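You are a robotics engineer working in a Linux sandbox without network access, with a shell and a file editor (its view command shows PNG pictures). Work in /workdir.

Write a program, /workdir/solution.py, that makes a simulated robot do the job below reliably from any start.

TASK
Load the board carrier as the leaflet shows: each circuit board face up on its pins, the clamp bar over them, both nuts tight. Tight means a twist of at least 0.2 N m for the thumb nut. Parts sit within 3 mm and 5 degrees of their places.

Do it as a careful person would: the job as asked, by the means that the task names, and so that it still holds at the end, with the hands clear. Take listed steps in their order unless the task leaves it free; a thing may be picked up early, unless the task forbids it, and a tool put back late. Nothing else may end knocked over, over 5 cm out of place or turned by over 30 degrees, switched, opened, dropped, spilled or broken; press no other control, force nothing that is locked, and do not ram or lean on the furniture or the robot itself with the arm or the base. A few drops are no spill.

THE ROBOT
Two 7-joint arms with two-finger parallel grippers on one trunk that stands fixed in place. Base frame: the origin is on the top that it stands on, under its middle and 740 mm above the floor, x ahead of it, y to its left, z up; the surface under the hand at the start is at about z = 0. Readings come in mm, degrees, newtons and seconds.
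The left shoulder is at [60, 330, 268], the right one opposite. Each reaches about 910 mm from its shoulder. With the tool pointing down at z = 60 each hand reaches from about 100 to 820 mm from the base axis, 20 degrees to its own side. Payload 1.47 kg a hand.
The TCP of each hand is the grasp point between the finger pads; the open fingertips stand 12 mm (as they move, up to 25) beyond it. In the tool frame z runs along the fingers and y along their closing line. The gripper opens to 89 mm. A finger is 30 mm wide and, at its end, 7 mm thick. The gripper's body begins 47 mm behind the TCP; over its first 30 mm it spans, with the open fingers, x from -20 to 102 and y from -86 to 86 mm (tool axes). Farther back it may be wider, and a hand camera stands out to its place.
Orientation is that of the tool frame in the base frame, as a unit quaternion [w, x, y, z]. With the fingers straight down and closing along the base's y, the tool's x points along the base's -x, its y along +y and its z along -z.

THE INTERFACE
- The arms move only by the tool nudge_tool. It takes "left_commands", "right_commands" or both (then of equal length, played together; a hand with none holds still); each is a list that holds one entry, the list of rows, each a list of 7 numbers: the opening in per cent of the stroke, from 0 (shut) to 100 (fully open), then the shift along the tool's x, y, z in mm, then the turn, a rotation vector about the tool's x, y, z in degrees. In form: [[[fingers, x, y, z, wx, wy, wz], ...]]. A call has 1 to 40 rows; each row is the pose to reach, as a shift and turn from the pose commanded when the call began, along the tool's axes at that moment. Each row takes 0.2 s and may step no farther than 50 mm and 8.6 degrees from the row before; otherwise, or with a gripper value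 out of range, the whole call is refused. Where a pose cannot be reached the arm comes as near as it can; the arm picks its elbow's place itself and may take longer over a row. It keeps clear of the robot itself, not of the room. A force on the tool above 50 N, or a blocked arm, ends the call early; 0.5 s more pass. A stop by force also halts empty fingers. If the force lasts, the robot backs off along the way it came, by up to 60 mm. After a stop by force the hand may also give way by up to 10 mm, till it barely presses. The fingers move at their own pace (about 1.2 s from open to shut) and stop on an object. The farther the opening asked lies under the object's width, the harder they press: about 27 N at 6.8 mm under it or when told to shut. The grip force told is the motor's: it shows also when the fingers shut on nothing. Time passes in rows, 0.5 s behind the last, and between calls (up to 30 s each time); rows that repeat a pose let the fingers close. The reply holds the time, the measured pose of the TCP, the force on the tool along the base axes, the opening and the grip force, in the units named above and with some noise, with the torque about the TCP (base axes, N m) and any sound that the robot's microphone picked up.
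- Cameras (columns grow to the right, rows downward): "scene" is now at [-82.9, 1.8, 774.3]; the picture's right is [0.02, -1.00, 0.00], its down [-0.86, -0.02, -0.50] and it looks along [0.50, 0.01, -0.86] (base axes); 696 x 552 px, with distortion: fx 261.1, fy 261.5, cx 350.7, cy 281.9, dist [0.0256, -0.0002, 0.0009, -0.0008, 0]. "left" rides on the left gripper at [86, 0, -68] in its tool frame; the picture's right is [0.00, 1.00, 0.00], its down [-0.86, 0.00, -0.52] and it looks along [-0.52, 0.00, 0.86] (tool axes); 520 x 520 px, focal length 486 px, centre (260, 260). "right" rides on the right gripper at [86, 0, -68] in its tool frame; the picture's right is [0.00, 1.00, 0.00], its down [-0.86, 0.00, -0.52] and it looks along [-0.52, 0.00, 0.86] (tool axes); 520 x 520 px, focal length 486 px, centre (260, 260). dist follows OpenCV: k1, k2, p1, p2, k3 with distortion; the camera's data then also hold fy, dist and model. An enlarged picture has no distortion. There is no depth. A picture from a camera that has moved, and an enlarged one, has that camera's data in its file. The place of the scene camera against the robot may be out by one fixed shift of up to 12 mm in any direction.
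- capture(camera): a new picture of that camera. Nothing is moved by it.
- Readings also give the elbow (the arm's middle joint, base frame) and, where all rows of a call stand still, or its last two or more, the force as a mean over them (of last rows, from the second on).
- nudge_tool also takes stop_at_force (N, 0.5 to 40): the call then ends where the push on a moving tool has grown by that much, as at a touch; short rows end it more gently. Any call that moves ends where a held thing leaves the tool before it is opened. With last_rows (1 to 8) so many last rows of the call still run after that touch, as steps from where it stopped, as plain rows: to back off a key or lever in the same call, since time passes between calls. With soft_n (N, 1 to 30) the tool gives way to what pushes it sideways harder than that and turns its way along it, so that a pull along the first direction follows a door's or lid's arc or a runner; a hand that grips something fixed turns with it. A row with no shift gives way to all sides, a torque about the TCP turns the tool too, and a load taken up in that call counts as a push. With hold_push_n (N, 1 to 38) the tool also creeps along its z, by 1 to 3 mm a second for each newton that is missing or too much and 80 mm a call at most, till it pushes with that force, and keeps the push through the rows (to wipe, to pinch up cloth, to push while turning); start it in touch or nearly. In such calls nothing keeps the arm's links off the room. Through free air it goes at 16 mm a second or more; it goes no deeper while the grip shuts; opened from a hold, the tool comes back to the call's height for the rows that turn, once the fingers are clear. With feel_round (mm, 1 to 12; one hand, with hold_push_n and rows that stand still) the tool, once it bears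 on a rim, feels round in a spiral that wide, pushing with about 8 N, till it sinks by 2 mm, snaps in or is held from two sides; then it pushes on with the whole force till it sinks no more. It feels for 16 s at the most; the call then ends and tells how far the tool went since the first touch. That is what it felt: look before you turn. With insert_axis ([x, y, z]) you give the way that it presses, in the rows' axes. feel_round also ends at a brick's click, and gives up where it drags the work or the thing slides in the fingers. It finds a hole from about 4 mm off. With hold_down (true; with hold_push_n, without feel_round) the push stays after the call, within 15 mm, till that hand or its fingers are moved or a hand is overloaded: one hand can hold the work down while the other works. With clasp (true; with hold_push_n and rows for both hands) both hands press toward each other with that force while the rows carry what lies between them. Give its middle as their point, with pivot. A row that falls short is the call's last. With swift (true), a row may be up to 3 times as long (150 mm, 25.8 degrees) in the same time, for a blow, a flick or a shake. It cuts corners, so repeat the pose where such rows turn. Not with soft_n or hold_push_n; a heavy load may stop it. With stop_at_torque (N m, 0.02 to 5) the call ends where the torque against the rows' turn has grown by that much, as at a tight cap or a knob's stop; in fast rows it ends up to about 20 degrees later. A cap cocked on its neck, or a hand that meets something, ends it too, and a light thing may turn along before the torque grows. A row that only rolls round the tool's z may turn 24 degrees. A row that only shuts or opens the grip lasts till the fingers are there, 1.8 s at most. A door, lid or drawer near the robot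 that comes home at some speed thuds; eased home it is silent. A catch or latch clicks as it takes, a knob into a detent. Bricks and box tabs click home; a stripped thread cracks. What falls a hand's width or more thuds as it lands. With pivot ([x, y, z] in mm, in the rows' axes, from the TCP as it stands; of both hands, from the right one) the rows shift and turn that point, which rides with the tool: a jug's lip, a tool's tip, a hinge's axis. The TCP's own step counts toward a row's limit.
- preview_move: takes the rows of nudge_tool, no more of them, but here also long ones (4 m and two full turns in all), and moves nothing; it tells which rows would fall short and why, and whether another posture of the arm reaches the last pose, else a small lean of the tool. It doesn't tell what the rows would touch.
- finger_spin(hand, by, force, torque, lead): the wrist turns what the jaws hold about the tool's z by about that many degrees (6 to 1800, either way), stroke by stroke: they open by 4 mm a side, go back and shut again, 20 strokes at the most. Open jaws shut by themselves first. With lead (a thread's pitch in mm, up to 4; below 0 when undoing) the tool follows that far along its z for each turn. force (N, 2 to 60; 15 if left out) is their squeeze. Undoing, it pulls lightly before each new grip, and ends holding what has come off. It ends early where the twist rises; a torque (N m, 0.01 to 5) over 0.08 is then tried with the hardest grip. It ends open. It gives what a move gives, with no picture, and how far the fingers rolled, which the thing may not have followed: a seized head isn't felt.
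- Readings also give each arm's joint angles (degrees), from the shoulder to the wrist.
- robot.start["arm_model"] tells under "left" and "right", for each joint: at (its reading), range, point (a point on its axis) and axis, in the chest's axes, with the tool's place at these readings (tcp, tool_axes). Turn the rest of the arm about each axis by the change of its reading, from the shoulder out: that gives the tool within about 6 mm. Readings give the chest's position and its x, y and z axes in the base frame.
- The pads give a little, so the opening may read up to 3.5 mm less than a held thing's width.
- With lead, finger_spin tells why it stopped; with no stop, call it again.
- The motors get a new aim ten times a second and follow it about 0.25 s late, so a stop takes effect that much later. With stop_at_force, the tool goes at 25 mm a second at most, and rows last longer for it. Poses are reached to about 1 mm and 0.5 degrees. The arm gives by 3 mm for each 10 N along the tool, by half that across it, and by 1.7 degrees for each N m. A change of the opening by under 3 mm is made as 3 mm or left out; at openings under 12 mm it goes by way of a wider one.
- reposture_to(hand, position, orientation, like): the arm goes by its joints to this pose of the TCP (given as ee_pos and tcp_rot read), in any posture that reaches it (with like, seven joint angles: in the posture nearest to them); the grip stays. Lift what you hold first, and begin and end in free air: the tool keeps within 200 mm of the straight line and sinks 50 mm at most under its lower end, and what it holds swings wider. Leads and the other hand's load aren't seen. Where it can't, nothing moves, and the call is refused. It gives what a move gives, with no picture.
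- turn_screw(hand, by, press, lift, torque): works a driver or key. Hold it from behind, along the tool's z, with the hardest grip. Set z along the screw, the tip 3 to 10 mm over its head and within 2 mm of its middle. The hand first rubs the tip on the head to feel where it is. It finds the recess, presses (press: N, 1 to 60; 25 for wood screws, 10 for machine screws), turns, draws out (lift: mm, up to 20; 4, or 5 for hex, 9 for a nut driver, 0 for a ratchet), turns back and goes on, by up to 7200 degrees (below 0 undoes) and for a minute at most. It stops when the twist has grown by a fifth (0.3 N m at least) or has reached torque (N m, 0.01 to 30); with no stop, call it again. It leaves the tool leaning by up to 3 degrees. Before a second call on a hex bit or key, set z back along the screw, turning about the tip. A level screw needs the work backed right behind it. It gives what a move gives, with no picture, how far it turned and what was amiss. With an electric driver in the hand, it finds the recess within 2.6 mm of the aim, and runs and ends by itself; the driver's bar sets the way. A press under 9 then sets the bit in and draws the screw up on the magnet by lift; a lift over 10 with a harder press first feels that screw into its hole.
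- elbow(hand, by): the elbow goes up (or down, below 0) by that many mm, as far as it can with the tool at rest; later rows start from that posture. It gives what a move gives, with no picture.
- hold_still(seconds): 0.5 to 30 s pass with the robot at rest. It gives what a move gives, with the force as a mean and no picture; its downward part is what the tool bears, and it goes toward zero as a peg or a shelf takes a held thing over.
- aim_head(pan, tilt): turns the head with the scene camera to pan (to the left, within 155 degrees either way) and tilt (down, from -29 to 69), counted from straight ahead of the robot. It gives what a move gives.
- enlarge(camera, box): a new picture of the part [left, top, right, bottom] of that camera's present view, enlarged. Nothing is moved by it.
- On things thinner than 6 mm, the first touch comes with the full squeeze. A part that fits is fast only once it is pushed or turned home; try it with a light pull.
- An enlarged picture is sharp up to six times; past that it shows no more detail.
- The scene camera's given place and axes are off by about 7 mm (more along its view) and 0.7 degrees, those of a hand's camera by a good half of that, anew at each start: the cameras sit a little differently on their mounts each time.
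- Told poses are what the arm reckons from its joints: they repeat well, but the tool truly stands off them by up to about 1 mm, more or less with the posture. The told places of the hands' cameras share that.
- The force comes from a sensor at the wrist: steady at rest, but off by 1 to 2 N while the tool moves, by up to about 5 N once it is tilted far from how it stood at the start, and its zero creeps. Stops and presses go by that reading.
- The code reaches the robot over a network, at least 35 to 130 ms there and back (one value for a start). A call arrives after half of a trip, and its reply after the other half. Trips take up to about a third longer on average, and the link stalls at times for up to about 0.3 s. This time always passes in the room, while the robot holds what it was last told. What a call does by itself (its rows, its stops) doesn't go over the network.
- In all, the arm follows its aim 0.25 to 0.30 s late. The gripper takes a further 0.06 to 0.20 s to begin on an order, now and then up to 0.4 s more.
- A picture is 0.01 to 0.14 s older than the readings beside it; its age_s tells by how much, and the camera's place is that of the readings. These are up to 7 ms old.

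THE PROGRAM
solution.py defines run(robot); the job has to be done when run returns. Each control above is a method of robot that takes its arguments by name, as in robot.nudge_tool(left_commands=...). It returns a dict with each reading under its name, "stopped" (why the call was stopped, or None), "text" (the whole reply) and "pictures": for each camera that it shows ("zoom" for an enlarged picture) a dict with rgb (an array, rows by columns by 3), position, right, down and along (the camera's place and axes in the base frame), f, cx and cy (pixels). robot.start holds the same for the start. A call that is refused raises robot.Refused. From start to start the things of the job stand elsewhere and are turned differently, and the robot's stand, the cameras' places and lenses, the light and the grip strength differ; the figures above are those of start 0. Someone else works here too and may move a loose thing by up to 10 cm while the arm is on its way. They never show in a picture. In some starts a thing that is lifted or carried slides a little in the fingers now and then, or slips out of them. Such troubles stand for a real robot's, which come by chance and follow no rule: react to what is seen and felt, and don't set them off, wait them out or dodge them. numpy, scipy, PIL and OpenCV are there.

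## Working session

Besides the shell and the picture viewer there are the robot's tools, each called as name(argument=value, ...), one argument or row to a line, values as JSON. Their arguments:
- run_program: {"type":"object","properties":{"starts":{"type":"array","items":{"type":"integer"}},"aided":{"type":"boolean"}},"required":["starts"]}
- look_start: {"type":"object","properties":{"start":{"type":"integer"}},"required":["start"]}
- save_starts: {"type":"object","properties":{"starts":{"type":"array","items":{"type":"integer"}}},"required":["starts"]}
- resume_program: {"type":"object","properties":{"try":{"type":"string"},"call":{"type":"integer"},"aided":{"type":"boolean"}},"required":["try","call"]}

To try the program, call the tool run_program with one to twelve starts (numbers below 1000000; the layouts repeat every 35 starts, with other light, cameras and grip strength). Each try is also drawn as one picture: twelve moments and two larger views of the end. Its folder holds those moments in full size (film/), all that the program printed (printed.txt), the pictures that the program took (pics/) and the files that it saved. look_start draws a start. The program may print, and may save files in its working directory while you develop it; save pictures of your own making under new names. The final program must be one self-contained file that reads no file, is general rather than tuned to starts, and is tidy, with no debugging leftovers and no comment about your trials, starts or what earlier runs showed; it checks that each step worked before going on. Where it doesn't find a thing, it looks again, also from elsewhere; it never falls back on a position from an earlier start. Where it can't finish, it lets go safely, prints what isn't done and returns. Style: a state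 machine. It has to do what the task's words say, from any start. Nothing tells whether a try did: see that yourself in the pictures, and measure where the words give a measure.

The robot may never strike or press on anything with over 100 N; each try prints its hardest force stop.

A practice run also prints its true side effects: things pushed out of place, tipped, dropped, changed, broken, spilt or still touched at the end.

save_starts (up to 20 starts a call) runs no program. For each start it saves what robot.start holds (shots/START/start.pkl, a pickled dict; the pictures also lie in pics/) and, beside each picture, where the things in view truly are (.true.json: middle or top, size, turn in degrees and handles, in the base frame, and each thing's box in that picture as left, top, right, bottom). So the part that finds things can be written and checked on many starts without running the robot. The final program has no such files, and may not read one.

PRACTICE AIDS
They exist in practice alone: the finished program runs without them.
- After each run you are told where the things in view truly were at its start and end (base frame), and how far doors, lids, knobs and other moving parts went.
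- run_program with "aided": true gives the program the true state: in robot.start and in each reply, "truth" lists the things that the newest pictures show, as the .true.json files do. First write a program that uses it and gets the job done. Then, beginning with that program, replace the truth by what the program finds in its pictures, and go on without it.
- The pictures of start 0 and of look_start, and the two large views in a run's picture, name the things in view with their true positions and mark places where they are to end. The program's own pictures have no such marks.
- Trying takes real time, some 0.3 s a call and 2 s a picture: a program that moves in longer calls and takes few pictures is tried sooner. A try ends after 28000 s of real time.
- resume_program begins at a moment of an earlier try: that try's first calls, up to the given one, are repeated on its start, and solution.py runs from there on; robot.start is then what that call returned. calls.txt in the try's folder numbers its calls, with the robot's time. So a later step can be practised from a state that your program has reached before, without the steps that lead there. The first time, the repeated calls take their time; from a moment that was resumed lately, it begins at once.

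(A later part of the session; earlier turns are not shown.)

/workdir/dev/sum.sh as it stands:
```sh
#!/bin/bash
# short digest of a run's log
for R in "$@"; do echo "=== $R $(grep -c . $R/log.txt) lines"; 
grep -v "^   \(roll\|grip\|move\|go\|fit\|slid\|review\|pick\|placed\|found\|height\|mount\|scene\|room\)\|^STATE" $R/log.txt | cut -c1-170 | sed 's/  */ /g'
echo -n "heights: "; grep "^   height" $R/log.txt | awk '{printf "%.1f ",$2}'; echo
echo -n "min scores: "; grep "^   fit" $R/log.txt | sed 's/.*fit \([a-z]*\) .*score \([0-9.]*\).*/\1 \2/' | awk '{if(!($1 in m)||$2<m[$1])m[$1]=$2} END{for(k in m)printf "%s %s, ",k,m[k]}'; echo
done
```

```bash
cd /workdir; dev/sum.sh runs/022*
```

```text
=== runs/022_start35 649 lines
 TEXT nudge_tool ['stopped in row 6 (right hand): the torque grew by the amount asked; the commanded pose is now the measured one']
 wound 2187.3113747381194 0.19
insert: the carrier isn't where it was
insert: the carrier isn't where it was
 TEXT reposture_to ['stopped (left hand): the held thing left the tool; the commanded pose is now the measured one']
put_back: the left arm was stopped: stopped (left hand): the held thing left the tool; the commanded pose is now the measured one
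 TEXT nudge_tool ['stopped in row 9 (left hand): the torque grew by the amount asked; the commanded pose is now the measured one']
 wound 670.7673169977268 0.38
 wound 6.0 0.38
The carrier is loaded.
UNDO first nut free -0.01 gripped [-0.06 0.07 0.05]
 UNDO 0.0
 UNDO 0.02
 UNDO 0.02
 UNDO 0.05
 UNDO 0.11
 UNDO -0.22
 UNDO -0.31
 UNDO -0.3
 UNDO -0.27999999999999997
 UNDO -0.16999999999999998
UNDO second nut free 0.0 gripped [-0.06 0.03 0.12]
 UNDO -0.04
 UNDO -0.25
 UNDO -0.41
 UNDO -0.32
 UNDO -0.4
 UNDO -0.28
 UNDO -0.2
 UNDO -0.24
 UNDO -0.26
 UNDO -0.33
heights: 0.2 0.9 0.5 0.6 0.4 0.5 0.3 7.4 -0.5 2.3 5.4 5.9 
min scores: square 1.00, small 1.00, narrow 1.00, nut 0.75, placed 0.78, between 0.65, large 1.00, carrier 0.08, held 0.78, bar 1.00, 
=== runs/022_start40 709 lines
 TEXT nudge_tool ['stopped in row 4 (right hand): the torque grew by the amount asked; the commanded pose is now the measured one']
 wound 2121.4994255081456 0.16
 TEXT nudge_tool ['stopped in row 2 (right hand): the torque grew by the amount asked; the commanded pose is now the measured one']
 wound 436.0742628819015 0.36
 wound 12.0 0.36
The carrier is loaded.
UNDO first nut free 0.0 gripped [-0.1 0.01 0.06]
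 UNDO 0.09
 UNDO -0.01
 UNDO 0.04
 UNDO 0.03
 UNDO -0.14
 UNDO -0.26
 UNDO -0.31
 UNDO -0.28
 UNDO -0.18
 UNDO -0.28
UNDO second nut free 0.0 gripped [-0.03 0. -0.2 ]
 UNDO -0.49
 UNDO -0.43
 UNDO -0.33
 UNDO -0.16
 UNDO -0.22
 UNDO -0.36
 UNDO -0.31
 UNDO -0.23
 UNDO -0.34
 UNDO -0.13
heights: 0.2 0.8 0.4 0.4 0.3 0.3 0.3 -0.6 2.9 0.7 6.3 0.3 6.3 
min scores: square 0.91, small 0.99, narrow 0.99, nut 0.78, placed 0.77, between 0.72, large 1.00, carrier 0.82, held 0.74, bar 1.00, 
=== runs/022_start41 618 lines
 TEXT nudge_tool ['stopped in row 5 (right hand): the torque grew by the amount asked; the commanded pose is now the measured one']
 wound 2146.0029194351378 0.21000000000000002
 TEXT nudge_tool ['stopped in row 11 (right hand): the torque grew by the amount asked; the commanded pose is now the measured one']
 wound 695.9546109621391 0.37
 wound 24.0 0.42
The carrier is loaded.
UNDO first nut free 0.01 gripped [0.06 0.05 0.01]
 UNDO -0.29000000000000004
 UNDO -0.23
 UNDO -0.28
 UNDO -0.2
 UNDO -0.23
 UNDO -0.11
 UNDO -0.14
 UNDO -0.21000000000000002
 UNDO -0.15000000000000002
 UNDO -0.14
UNDO second nut free 0.0 gripped [-0.1 -0.03 0.01]
 UNDO -0.16
 UNDO -0.22
 UNDO -0.13
 UNDO -0.11
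 UNDO -0.09
 UNDO -0.05
 UNDO -0.04
 UNDO 0.04
 UNDO -0.02
 UNDO -0.02
heights: 0.3 0.6 0.1 0.9 0.2 -0.1 -0.4 1.1 -0.1 5.3 -0.6 5.2 
min scores: square 1.00, small 1.00, narrow 1.00, nut 0.77, placed 0.73, between 0.70, large 1.00, carrier 0.83, held 0.77, bar 1.00, 
=== runs/022_start44 2259 lines
 refused [ 5.4 -10.8 -15.5 169.5 -19.4 -6.8 8.9] [ 8.25 -7.85 33.09 137.15 -5.32 62.75 -92. ] 0
 refused [ 5.4 -10.8 -15.5 169.5 -19.4 -6.8 8.9] [ 8.25 -7.85 33.09 137.15 -5.32 62.75 -92. ] 15
 refused [ 5.4 -10.8 -15.5 169.5 -19.4 -6.8 8.9] [ 8.25 -7.85 33.09 137.15 -5.32 62.75 -92. ] 35
 refused [ 5.4 -10.8 -15.5 169.5 -19.4 -6.8 8.9] [ 8.25 -7.85 33.09 137.15 -5.32 62.75 -92. ] 70
carry: the right arm finds no way
 TEXT nudge_tool ['stopped in row 4 (left hand): the held thing left the tool; the commanded pose is now the measured one']
grasp: the second nut doesn't come free
approach: the second nut isn't where it was
approach: the second nut isn't where it was
approach: the second nut isn't where it was
approach: the second nut isn't where it was
 TEXT nudge_tool ['stopped in row 1 (right hand): the held thing left the tool; the commanded pose is now the measured one']
stage: the right hand fell short: stopped in row 1 (right hand): the held thing left the tool; the commanded pose is now the measured one
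 TEXT nudge_tool ['stopped in row 5 (left hand): the held thing left the tool; the commanded pose is now the measured one']
grasp: the left hand fell short: stopped in row 5 (left hand): the held thing left the tool; the commanded pose is now the measured one
hunt: the second nut isn't seen anywhere
Not done: the second nut isn't in place; the first nut isn't tight
heights: 0.4 0.3 -0.1 0.1 0.4 -0.1 0.5 -0.3 0.6 4.8 0.1 0.2 0.1 0.1 -0.0 -0.2 -0.0 0.2 -0.1 -0.1 -0.9 0.2 -0.0 0.3 -0.2 0.0 0.2 -0.3 0.0 0.4 0.2 0.1 -0.0 0.0 0.0 0.5 -0.2 0.4 -0.1 -0.0 -0.1 0.0 0.2 0.0 0.4 0.2 0.3 1.0 0.3 0.3 0.3 -0.3 -0.2 0.2 -0.2 -0.1 -0.1 0.0 0.3 0.0 -0.1 -0.1 0.0 0.2 -2.2 -0.1 -0.2 0.1 0.0 0.1 -2.2 -0.0 0.2 4.4 0.1 -0.2 0.2 4.9 4.2 4.6 4.7 4.6 4.8 5.4 4.9 6.6 4.3 
min scores: square 0.99, small 0.98, narrow 1.00, nut 0.20, placed 0.90, between 0.55, large 0.99, carrier 0.82, held 0.85, bar 1.00, 
=== runs/022_start46 784 lines
insert: the narrow board on pad 1 isn't seen in the hand
insert: the narrow board on pad 1 isn't seen in the hand
 refused [ 109.6 42.4 -129.1 127.9 25.1 95.6 46. ] [ 57.65 -31.62 -35.51 130.4 -11.85 89.23 -38. ] 0
 refused [ 109.6 42.4 -129.1 127.9 25.1 95.6 46. ] [ 57.65 -31.62 -35.51 130.4 -11.85 89.23 -38. ] 15
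 refused [ 109.6 42.4 -129.1 127.9 25.1 95.6 46. ] [ 57.65 -31.62 -35.51 130.4 -11.85 89.23 -38. ] 35
 refused [ 109.6 42.4 -129.1 127.9 25.1 95.6 46. ] [ 57.65 -31.62 -35.51 130.4 -11.85 89.23 -38. ] 70
carry: the left arm finds no way
insert: the large board on pad 2 doesn't go down
wind: there is no room to turn the first nut
 TEXT reposture_to ['stopped (left hand): the held thing left the tool; the commanded pose is now the measured one']
stage: the left arm was stopped: stopped (left hand): the held thing left the tool; the commanded pose is now the measured one
hunt: the second nut isn't seen anywhere
approach: the second nut isn't where it was
approach: the second nut isn't where it was
approach: the second nut isn't where it was
approach: the second nut isn't where it was
approach: the second nut isn't where it was
approach: the second nut isn't where it was
Not done: the second nut isn't in place; the first nut isn't tight
heights: 0.1 0.2 4.3 4.4 4.3 4.5 4.3 4.5 4.4 4.7 4.5 4.2 4.3 0.4 0.5 0.4 0.3 0.1 0.4 -0.1 0.5 5.9 
min scores: square 1.00, small 0.99, narrow 0.99, nut 0.00, placed 0.82, between 0.75, large 1.00, carrier 0.79, held 0.62, bar 1.00, 
=== runs/022_start61 850 lines
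wind: there is no room to turn the second nut
 TEXT nudge_tool ['stopped in row 3 (left hand): the torque grew by the amount asked; the commanded pose is now the measured one']
 wound 210.43355604034912 0.12000000000000001
 TEXT nudge_tool ['stopped in row 6 (left hand): the torque grew by the amount asked; the commanded pose is now the measured one']
 wound 945.007708582209 0.36
 wound 42.0 0.33
The carrier is loaded.
UNDO first nut free 0.01 gripped [0.11 0.08 0.05]
 UNDO -0.24000000000000002
 UNDO -0.19
 UNDO -0.21000000000000002
 UNDO -0.25
 UNDO -0.16
 UNDO -0.19
 UNDO -0.2
 UNDO -0.18000000000000002
 UNDO -0.18000000000000002
 UNDO -0.11
UNDO second nut free 0.01 gripped [ 0.07 -0.07 0.09]
 UNDO 0.019999999999999997
 UNDO 0.35
 UNDO 0.11
 UNDO -0.23
 UNDO -0.44
 UNDO -0.47000000000000003
 UNDO -0.32
 UNDO -0.34
 UNDO -0.4
 UNDO -0.28
heights: 0.5 0.5 0.3 0.1 0.3 5.5 0.4 -0.3 -0.9 -0.1 4.6 -0.1 5.9 
min scores: square 1.00, small 0.94, narrow 1.00, nut 0.22, placed 0.72, between 0.65, large 1.00, carrier 0.83, held 0.74, bar 1.00, 
```

```bash
cd /workdir; ls; ls dev; wc -l dev/p*.py
```

```text
dev
m0.png
m1.png
m2.png
pics
runs
shots
solution.py
start0
tab.py
v.png
v2.png
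_resume.py
ba.pkl
ba.py
ba2.py
build.py
dbg.py
k0.py
kin.py
lib0.py
load.py
mont.py
off.py
ortho.py
p1.py
p2.py
p3.py
p4.py
reg.py
resume.py
sum.sh
t.py
t2.py
t_cal.py
t_dry.py
t_joint.py
t_joint2.py
t_kin.py
t_model.py
t_nut.py
t_nut2.py
t_scene.py
t_survey.py
x1.py
x2.py
x3.py
x4.py
x5.py
x6.py
x7.py
  205 dev/p1.py
  265 dev/p2.py
  379 dev/p3.py
  633 dev/p4.py
 1482 total
```

```bash
cd /workdir; cat dev/p1.py dev/p2.py
```

```text
"""Load the board carrier: eight circuit boards on their pins, the clamp bar, two thumb nuts.

Things are found by matching edge models to the pictures. The scene camera gives the overview;
the hand cameras, calibrated on the carrier, guide each grasp and each fit. Arm postures are
planned against a sphere model of the robot, the leaflet and the cabinet beside the bench.
Lengths are in mm, angles in degrees, and poses are 4 x 4 matrices.
"""
from copy import copy
from dataclasses import dataclass
from enum import Enum, auto
from itertools import product

import cv2
import numpy as np
from scipy.ndimage import map_coordinates, maximum_filter
from scipy.optimize import linear_sum_assignment
from scipy.spatial.transform import Rotation


# ---------------------------------------------------------------- poses

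def turn(vector):
    """The rotation matrix of a rotation vector."""
    return cv2.Rodrigues(np.radians(np.asarray(vector, float)))[0]


def pose_at(x=0.0, y=0.0, z=0.0, yaw=0.0):
    pose = np.eye(4)
    pose[:3, :3], pose[:3, 3] = turn([0, 0, yaw]), (x, y, z)
    return pose


def turned(vector):
    pose = np.eye(4)
    pose[:3, :3] = turn(vector)
    return pose


def inverse(pose):
    return np.linalg.inv(pose)


def carry(pose, points):
    return np.asarray(points, float) @ pose[:3, :3].T + pose[:3, 3]


def as_step(pose):
    """Shift and rotation vector of a pose."""
    return np.r_[pose[:3, 3], Rotation.from_matrix(pose[:3, :3]).as_rotvec(degrees=True)]


def stepped(pose, step):
    """The pose shifted, and turned about its own origin, along the base axes."""
    moved = pose.copy()
    moved[:3, 3] += step[:3]
    moved[:3, :3] = turn(step[3:]) @ pose[:3, :3]
    return moved


def raised(pose, by):
    return pose_at(z=by) @ pose


def yaw_of(pose):
    return float(np.degrees(np.arctan2(pose[1, 0], pose[0, 0])))


def tilt_of(pose):
    return float(np.degrees(np.arccos(np.clip(abs(pose[2, 2]), 0, 1))))


def level(pose, z):
    return pose_at(pose[0, 3], pose[1, 3], z, yaw_of(pose))


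def apart(a, b):
    """The distance between two poses, seen from above."""
    return float(np.linalg.norm(a[:2, 3] - b[:2, 3]))


def wrap(angle):
    return (angle + 180.0) % 360.0 - 180.0


FINGERS_DOWN = turned([0, 180, 0])


# ---------------------------------------------------------------- the things of the job

PLATE_TOP, PAD_TOP, PIN_TOP, STUD_TOP, STUD_OFFSET = 11.0, 21.0, 29.5, 41.0, 146.0
REST_TOP, BOARD_THICK, BAR_THICK, NUT_TALL = 15.0, 1.6, 12.0, 18.0
BENCH_WIDE, BENCH_NEAR, BENCH_FAR = 1150.0, 60.0, 750.0
LEAFLET_WIDE, LEAFLET_LONG, LEAFLET_DEEP, LEAFLET_TALL, LEAFLET_RISE = 420.0, 305.0, 195.0, 267.0, 60.0
BOARD_SIZES = {'narrow': (34, 72), 'large': (50, 72), 'small': (34, 50), 'square': (50, 50)}

# The leaflet's steps 2 and 3: kind of board, middle of its pad on the carrier, and the side of its
# rest (1 on the left, -1 on the right).
PADS = [('narrow', -109, 43, 1), ('large', -39, 43, -1), ('small', 31, 32, 1), ('square', 101, 32, 1),
        ('square', -101, -32, -1), ('narrow', -31, -43, -1), ('large', 39, -43, 1), ('small', 109, -32, -1)]

# An edge sample is a row: place, outward direction, +1 if the outside is brighter, height of the
# side wall under it, colour channel, widest search that can't mistake it, least contrast.
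GREEN, REDNESS, RED = range(3)
PLACE, OUTWARD, SIGN, WALL, CHANNEL, LIMIT, CONTRAST = slice(0, 3), slice(3, 5), 5, 6, 7, 8, 9


def edges(points, outward, z, sign, channel, wall=0.0, limit=99.0, contrast=8.0):
    rows = np.zeros((len(points), 10))
    rows[:, :2], rows[:, 2], rows[:, OUTWARD] = points, z, outward
    rows[:, SIGN:] = sign, wall, channel, limit, contrast
    return rows


def rectangle(middle, size, spacing, least=3, **look):
    rows = []
    for outward in np.array([(1, 0), (-1, 0), (0, 1), (0, -1)]):
        along = np.abs(outward[::-1])
        length = float(along @ size)
        steps = np.linspace(-1, 1, max(least, int(length / spacing))) * (length / 2 - 2.5)
        points = np.add(middle, outward * size / 2) + steps[:, None] * along
        rows.append(edges(points, outward, **look))
    return np.vstack(rows)


def circle(middle, radius, count, **look):
    angles = np.arange(count) * 2 * np.pi / count
    outward = np.c_[np.cos(angles), np.sin(angles)]
    return edges(middle + radius * outward, outward, **look)


def placed(rows, pose):
    rows = rows.copy()
    rows[:, PLACE] = carry(pose, rows[:, PLACE])
    rows[:, OUTWARD] = rows[:, OUTWARD] @ pose[:2, :2].T
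    return rows


def board_edges(wide, long):
    """Outline, the rings round the two holes and the row of contacts."""
    gold = dict(z=0, sign=-1, channel=GREEN)
    count = int((wide - 8) / 3.2)
    pitch = (wide - 8.15) / count
    row = np.c_[(np.arange(count) - (count - 1) / 2) * pitch + 0.2, np.full(count, -long / 2)]
    return np.vstack([
        rectangle((0, 0.15), (wide, long - 0.3), 3.5, z=0, sign=-1, channel=REDNESS, wall=2.0),
        circle((9.4 - wide / 2, long / 2 - 8.75), 4.45, 16, **gold),
        circle((wide / 2 - 8.95, 19.05 - long / 2), 3.5, 14, **gold),
        edges(row + (0, 9.95), (0, 1), **gold),
        edges(row + (0, 2.05), (0, -1), limit=1.3, **gold),
        edges(row + (0.3 * pitch, 6), (1, 0), limit=0.9, **gold),
        edges(row + (-0.3 * pitch, 6), (-1, 0), limit=0.9, **gold)])


@dataclass
class Shape:
    """A thing's edge model. Its frame lies in the middle of its top."""
    edges: np.ndarray
    size: tuple = (0, 0, 0)
    period: float = 360.0       # it looks the same after this turn; 0 if round
    grain: float = 1.5          # mm a pixel at which it is searched for

    def corners(self, margin=0.0):
        x, y, z = self.size
        return np.array([(i * (x / 2 + margin), j * (y / 2 + margin), -k * z)
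                         for i in (-1, 1) for j in (-1, 1) for k in (0, 1)])


SHAPES = {kind: Shape(board_edges(*size), (*size, BOARD_THICK))
          for kind, size in BOARD_SIZES.items()}
SHAPES['bar'] = Shape(np.vstack(
    [rectangle((0, 0), (320, 27.75), 5, least=16, z=0, sign=-1, channel=GREEN)]
    + [circle((x, 0), 3.75, 16, z=0, sign=1, channel=GREEN) for x in (-STUD_OFFSET, STUD_OFFSET)]),
    (320, 28, BAR_THICK), period=180, grain=2.5)
SHAPES['nut'] = Shape(np.vstack([
    circle((0, 0), 13.6, 40, z=0, sign=1, channel=RED, wall=12),
    circle((0, 0), 3.3, 20, z=0, sign=1, channel=RED, limit=1.3, contrast=3)]),
    (27, 27, NUT_TALL), period=0, grain=2.0)
LEAFLET = Shape(rectangle((0, LEAFLET_LONG / 2), (LEAFLET_WIDE, LEAFLET_LONG), 8,
                          z=0, sign=-1, channel=GREEN), (LEAFLET_WIDE, LEAFLET_LONG, 0))
BAR_SEAT = pose_at(z=PAD_TOP + BOARD_THICK + BAR_THICK - PLATE_TOP)


def pad_seat(index):
    """Where a board belongs, in the carrier's frame (the middle of the plate's top)."""
    _, x, y, _ = PADS[index]
    return pose_at(x, y + np.sign(y), PAD_TOP + BOARD_THICK - PLATE_TOP, 0 if y > 0 else 180)


def nut_seat(side):
    return pose_at(side * STUD_OFFSET, 0, NUT_TALL) @ BAR_SEAT


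def carrier_shape(loaded=()):
    """The carrier as it looks with boards on these pads. Once it is full, the bar may hide its middle."""
    full = len(loaded) == len(PADS)
    rows = [rectangle((0, 0), (318.8, 182.8), 3 if full else 10, z=-1.1, sign=-1, channel=GREEN)]
    for index, (kind, x, y, _) in enumerate(PADS):
        wide, long = BOARD_SIZES[kind]
        if index in loaded:
            rows.append(placed(SHAPES[kind].edges[::3], pad_seat(index)))
        else:
            rows.append(rectangle((x, y), (wide - 8, long - 2), 3.5, z=PAD_TOP - PLATE_TOP,
                                  sign=1, channel=GREEN, wall=PAD_TOP - PLATE_TOP))
    rows = np.vstack(rows)
    return Shape(rows[np.abs(rows[:, 1]) > 22] if full else rows, (320, 184, PLATE_TOP), grain=3.0)


# ---------------------------------------------------------------- seeing

# How far a fit may take a thing from where it is expected: shift and turn along its level axes.
LEVEL = np.array([20, 20, 0.02, 0.01, 0.01, 20])
RESTING = np.array([20, 20, 0.7, 0.1, 0.1, 20])
SCENE = np.array([20, 20, 10, 0.7, 0.7, 20])
ANYHOW = np.array([20, 20, 8, 12, 12, 20])
BLEED = np.array([0.35, -0.35, 0.35])   # pixels by which light spreads over an edge, by channel


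class View:
    """A picture, its camera's pose, and the parts of it that are hidden."""

    def __init__(self, picture, correction=np.eye(4)):
        told = np.eye(4)
        axes = np.c_[picture['right'], picture['down'], picture['along']]
        told[:3, :3], told[:3, 3] = Rotation.from_matrix(axes).as_matrix(), picture['position']
        self.told, self.camera = told, told @ correction
        self.focal = np.array([picture['f'], picture.get('fy', picture['f'])])
        self.centre = np.array([picture['cx'], picture['cy']]) - 0.5
        self.lens = picture.get('dist')
        rgb = cv2.GaussianBlur(np.asarray(picture['rgb'], np.float32), (0, 0), 0.7)
        self.channels = [rgb[..., 1].copy(), rgb[..., 0] - 1.6 * rgb[..., 1], rgb[..., 0].copy()]
        self.clear = np.zeros(rgb.shape[:2], np.uint8)
        self.clear[3:-3, 3:-3] = 1

    def project(self, points):
        local = (points - self.camera[:3, 3]) @ self.camera[:3, :3]
        flat = local[..., :2] / np.maximum(local[..., 2:], 1.0)
        if self.lens is not None:
            k1, k2, p1, p2, k3 = self.lens
            x, y = np.moveaxis(np.clip(flat, -2.5, 2.5), -1, 0)
            r2 = x * x + y * y
            gain = 1 + k1 * r2 + k2 * r2 ** 2 + k3 * r2 ** 3
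            flat = np.stack([x * gain + 2 * p1 * x * y + p2 * (r2 + 2 * x * x),
                             y * gain + p1 * (r2 + 2 * y * y) + 2 * p2 * x * y], -1)
        return flat * self.focal + self.centre

    def hide(self, corners):
        """Ignore from now on what lies behind the convex body with these corners."""
        pixels = np.clip(self.project(corners), -5000, 5000).astype(np.int32)
        cv2.fillConvexPoly(self.clear, cv2.convexHull(pixels), 0)

    def shows(self, points):
        pixels = np.round(self.project(points)).astype(int)
        columns = np.clip(pixels[..., 0], 0, self.clear.shape[1] - 1)
        return self.clear[np.clip(pixels[..., 1], 0, self.clear.shape[0] - 1), columns] > 0

    def from_above(self, channel, points):
        """The channel's values at a grid of points, and which of them are in view."""
        pixels = self.project(points).astype(np.float32)
        rows, columns = pixels.shape[0] // 2, pixels.shape[1] // 2
        stride = np.linalg.norm(pixels[rows, columns] - pixels[rows, columns - 1])
        image = cv2.GaussianBlur(self.channels[channel], (0, 0), float(np.clip(stride / 2.5, 0.3, 6)))
        return (cv2.remap(image, pixels, None, cv2.INTER_LINEAR, borderMode=cv2.BORDER_REPLICATE),
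                cv2.remap(self.clear, pixels, None, cv2.INTER_NEAREST))

    def match(self, rows, pose, reach):
        """Look for each edge sample within `reach` mm of where the pose puts it.

        Gives, for the samples in view: their places, the pixels that they move across their edge
        for each mm, how many pixels away the edge is, and whether one was there at all.
        """
        points = carry(pose, rows[:, PLACE])
        outward = rows[:, OUTWARD] @ pose[:3, :2].T
        facing = np.einsum('ij,ij->i', self.camera[:3, 3] - points, outward) > 0
        points = points - np.outer(facing * rows[:, WALL], pose[:3, 2])
        pixels = self.project(points)
        slopes = np.stack([self.project(points + 0.1 * axis) - pixels for axis in np.eye(3)], -1) * 10
        along = np.einsum('ijk,ik->ij', slopes, np.cross(pose[:3, 2], outward))
        along /= np.linalg.norm(along, axis=1, keepdims=True) + 1e-9
        across = along[:, ::-1] * (1, -1)
        rate = np.einsum('ij,ijk->ik', across, slopes)
        scale = np.einsum('ij,ij->i', rate, outward)
        way = (np.sign(scale) * rows[:, SIGN])[:, None]
        across, rate, scale = across * way, rate * way, np.abs(scale)
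        use = self.shows(points) & (rows[:, LIMIT] >= reach) & (rows[:, LIMIT] * scale > 1.6)
        rows, points, pixels, along, across, rate, scale = (
            a[use] for a in (rows, points, pixels, along, across, rate, scale))

        radius = np.clip(reach * scale, 1.5, 45)
        steps = np.arange(-2 * np.ceil(radius.max(initial=2)) - 2, 2 * np.ceil(radius.max(initial=2)) + 3) / 2
        profile = np.zeros((len(rows), len(steps)))
        for channel, image in enumerate(self.channels):
            mine = rows[:, CHANNEL] == channel
            for aside in (-1, 0, 1) if mine.any() else ():
                at = (pixels[mine] + aside * along[mine])[:, None] + steps[:, None] * across[mine, None]
                profile[mine] += map_coordinates(image, [at[..., 1], at[..., 0]], order=1, mode='nearest') / 3
        rise, steps = profile[:, 2:] - profile[:, :-2], steps[1:-1]
        before, here, after = rise[:, :-2], rise[:, 1:-1], rise[:, 2:]
        distance = np.abs(steps[1:-1]) / radius[:, None]
        peaks = (here >= before) & (here > after) & (distance <= 1) & (here > rows[:, [CONTRAST]] / 2)
        best = np.arange(len(rows)), np.argmax(peaks * here * (1 - 0.5 * distance ** 2), axis=1)
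        bend = np.minimum(before[best] - 2 * here[best] + after[best], -1e-6)
        offset = steps[1:-1][best[1]] + np.clip(0.25 * (before[best] - after[best]) / bend, -0.5, 0.5)
        return points, rate, offset + BLEED[rows[:, CHANNEL].astype(int)], peaks[best]


def motion_rates(points, rate, pivot):
    """How the edges move in the picture with a shift and a turn about the pivot."""
    return np.c_[rate, np.radians(np.cross(points - pivot, rate))]


def robust_step(rates, offsets, spread, so_far):
    """The step that best explains the offsets, unmoved by strays and held back by `spread`."""
    step, prior = np.zeros(rates.shape[1]), 1 / np.square(spread)
    for _ in range(5):
        misses = offsets - rates @ step
        width = max(0.5, 1.5 * np.median(np.abs(misses)))
        weights = 1 / (width ** 2 + misses ** 2)
        step = np.linalg.solve((rates.T * weights) @ rates + np.diag(prior),
                               (rates.T * weights) @ offsets - prior * so_far)
    return step


def reaches(first):
    return [first] + [r for r in (9, 6, 4, 2.5, 1.8, 1.25, 0.85, 0.7) if r < first]


@dataclass
class Sighting:
    pose: np.ndarray
    score: float    # the share of the edges in view that lie where they should
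    seen: float     # the share of all edges that are in view


def judge(shape, pose, views):
    good = count = 0
    for view in views:
        _, _, offsets, found = view.match(shape.edges, pose, 0.7)
        good, count = good + np.sum(found & (np.abs(offsets) < 1.5)), count + len(found)
    points = carry(pose, shape.edges[:, PLACE])
    seen = np.any([view.shows(points) for view in views], axis=0).mean()
    return Sighting(pose, good / max(count, 1), float(seen))


def fit(shape, pose, views, spread, reach=4.0):
    """Move a pose until the shape's edges lie on those in the views."""
    total, heading = np.zeros(6), np.kron(np.eye(2), turn([0, 0, yaw_of(pose)]))
    for distance in reaches(reach):
        rates, offsets = [], []
        for view in views:
            points, rate, offset, found = view.match(shape.edges, pose, distance)
            rates.append(motion_rates(points[found], rate[found], pose[:3, 3]))
            offsets.append(offset[found])
        if sum(map(len, offsets)) < 10:
            return Sighting(pose, 0.0, 0.0)
        step = robust_step(np.vstack(rates) @ heading, np.concatenate(offsets), spread, total)
        pose, total = stepped(pose, heading @ step), total + step
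    return judge(shape, pose, views)


def calibrate(shape, pose, views, spread, mount_spread, wobble):
    """Fit a thing's pose and the mounting error of the camera that took all the views.

    `wobble` is how much each view's told pose may be out besides. Gives the sighting and the
    correction, which multiplies the camera's told pose from the right.
    """
    spread = np.r_[spread, mount_spread, np.tile(wobble, len(views))]
    total = np.zeros(len(spread))

    def correction(step):
        return stepped(np.eye(4), step)

    for distance in reaches(10.0):
        rates, offsets = [], []
        for index, view in enumerate(views):
            points, rate, offset, found = view.match(shape.edges, pose, distance)
            points, rate, axes = points[found], rate[found], view.camera[:3, :3]
            block = np.zeros((len(points), len(spread)))
            block[:, :6] = motion_rates(points, rate, pose[:3, 3])
            block[:, 6:12] = -motion_rates((points - view.camera[:3, 3]) @ axes, rate @ axes, 0)
            block[:, 12 + 6 * index:18 + 6 * index] = block[:, 6:12]
            rates.append(block)
            offsets.append(offset[found])
        if sum(map(len, offsets)) < 30:
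            return Sighting(pose, 0.0, 0.0), np.eye(4)
        step = robust_step(np.vstack(rates), np.concatenate(offsets), spread, total)
        pose, total = stepped(pose, step[:6]), total + step
        for view, own in zip(views, total[12:].reshape(-1, 6)):
            view.camera = view.told @ correction(total[6:12] + own)
    return judge(shape, pose, views), correction(total[6:12])


def grid(region, z, grain):
    """Points over the region (x from, x to, y from, y to); columns run along x, rows along y."""
    x, y = np.meshgrid(np.arange(region[0], region[1], grain), np.arange(region[2], region[3], grain))
    return np.stack([x, y, np.full(x.shape, z)], -1)


def around(pose, radius):
    x, y = pose[:2, 3]
    return x - radius, x + radius, y - radius, y + radius


def edge_directions(views, channel, points):
    """The direction of the edges at a grid of points, with a length up to 1 for strong ones."""
    total, count = np.zeros(points.shape[:2] + (2,), np.float32), 0
    for view in views:
        image, clear = view.from_above(channel, points)
        clear = cv2.erode(clear, np.ones((3, 3)))[..., None]
        slope = np.stack(np.gradient(cv2.GaussianBlur(image, (0, 0), 0.8))[::-1], -1)
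        total += clear * slope / (np.linalg.norm(slope, axis=-1, keepdims=True) + 7)
        count = count + clear
    return cv2.GaussianBlur(total / np.maximum(count, 1), (0, 0), 0.8)


def guesses(shape, views, region, z, count, yaws=None):
    """The level poses in the region at which the shape's edges match the views best."""
    rows, grain = shape.edges[shape.edges[:, LIMIT] > 5], shape.grain
    half = int(np.linalg.norm(rows[:, :2], axis=1).max() / grain) + 2
    height = z + np.mean(rows[:, 2] - rows[:, WALL] / 2)
    points = grid(np.add(region, np.array([-1, 1, -1, 1]) * half * grain), height, grain)
    channels = sorted(set(rows[:, CHANNEL].astype(int)))
    field = np.concatenate([edge_directions(views, channel, points) for channel in channels], -1)
    if yaws is None:
        yaws = np.arange(0, max(shape.period, 1), min(6.0, 190 / half))
    scores = []
    for yaw in yaws:
        spun = placed(rows, pose_at(yaw=yaw))
        cells = np.round(spun[:, :2] / grain).astype(int) + half
        template = np.zeros((2 * half + 1, 2 * half + 1, field.shape[2]), np.float32)
        for axis in (0, 1):
            layer = 2 * np.searchsorted(channels, rows[:, CHANNEL]) + axis
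            np.add.at(template, (cells[:, 1], cells[:, 0], layer), spun[:, 3 + axis] * rows[:, SIGN])
        scores.append(cv2.matchTemplate(field, template, cv2.TM_CCORR) / len(rows))
    best, which = np.max(scores, axis=0), np.argmax(scores, axis=0)
    peaks = np.argwhere((best == maximum_filter(best, 11)) & (best > 0.08))
    peaks = sorted(map(tuple, peaks), key=lambda cell: -best[cell])[:count]
    return [pose_at(*points[row + half, column + half, :2], z, yaws[which[row, column]])
            for row, column in peaks]


def search(shape, views, region, z, spread=LEVEL, count=3, yaws=None):
    """Sightings of a shape in a region, the best first."""
    starts = guesses(shape, views, region, z, count, yaws)
    if shape.period == 360:
        starts += [start @ pose_at(yaw=180) for start in starts]
    found = [fit(shape, start, views, spread, 6.0) for start in starts]
    distinct = []
    for sighting in sorted(found, key=lambda s: -s.score * min(1.0, s.seen + 0.3)):
        if all(apart(sighting.pose, other.pose) > 24 for other in distinct):
            distinct.append(sighting)
    return distinct


def find_leaflet(view, region):
    """The leaflet's pose, from the middle of its lower edge; None if it isn't seen."""
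    foot = Shape(LEAFLET.edges[LEAFLET.edges[:, 1] < 45], grain=3.0)
    starts = guesses(foot, [view], region, 0.0, 8, np.arange(-135, -44, 1.5))
    found = [fit(LEAFLET, start @ turned([LEAFLET_RISE, 0, 0]), [view],
                 np.array([30, 30, 2, 1, 1, 10]), 20.0) for start in starts]
    best = max(found, key=lambda s: s.score, default=None)
    return best.pose if best and best.score > 0.55 else None


def find_bench_edge(view):
    """The y of the bench's left edge, where the cabinet stands; None if it isn't seen."""
    points = grid((400, 720, 420, 860), 0.0, 2.0)
    image, _ = view.from_above(GREEN, points)
    fall = -np.median(np.gradient(np.log(cv2.GaussianBlur(image, (0, 0), 1.5) + 10), axis=0), axis=1)
    clear = np.flatnonzero(fall > max(0.025, 0.6 * fall.max()))
    return float(points[clear[0], 0, 1]) if len(clear) else None
```

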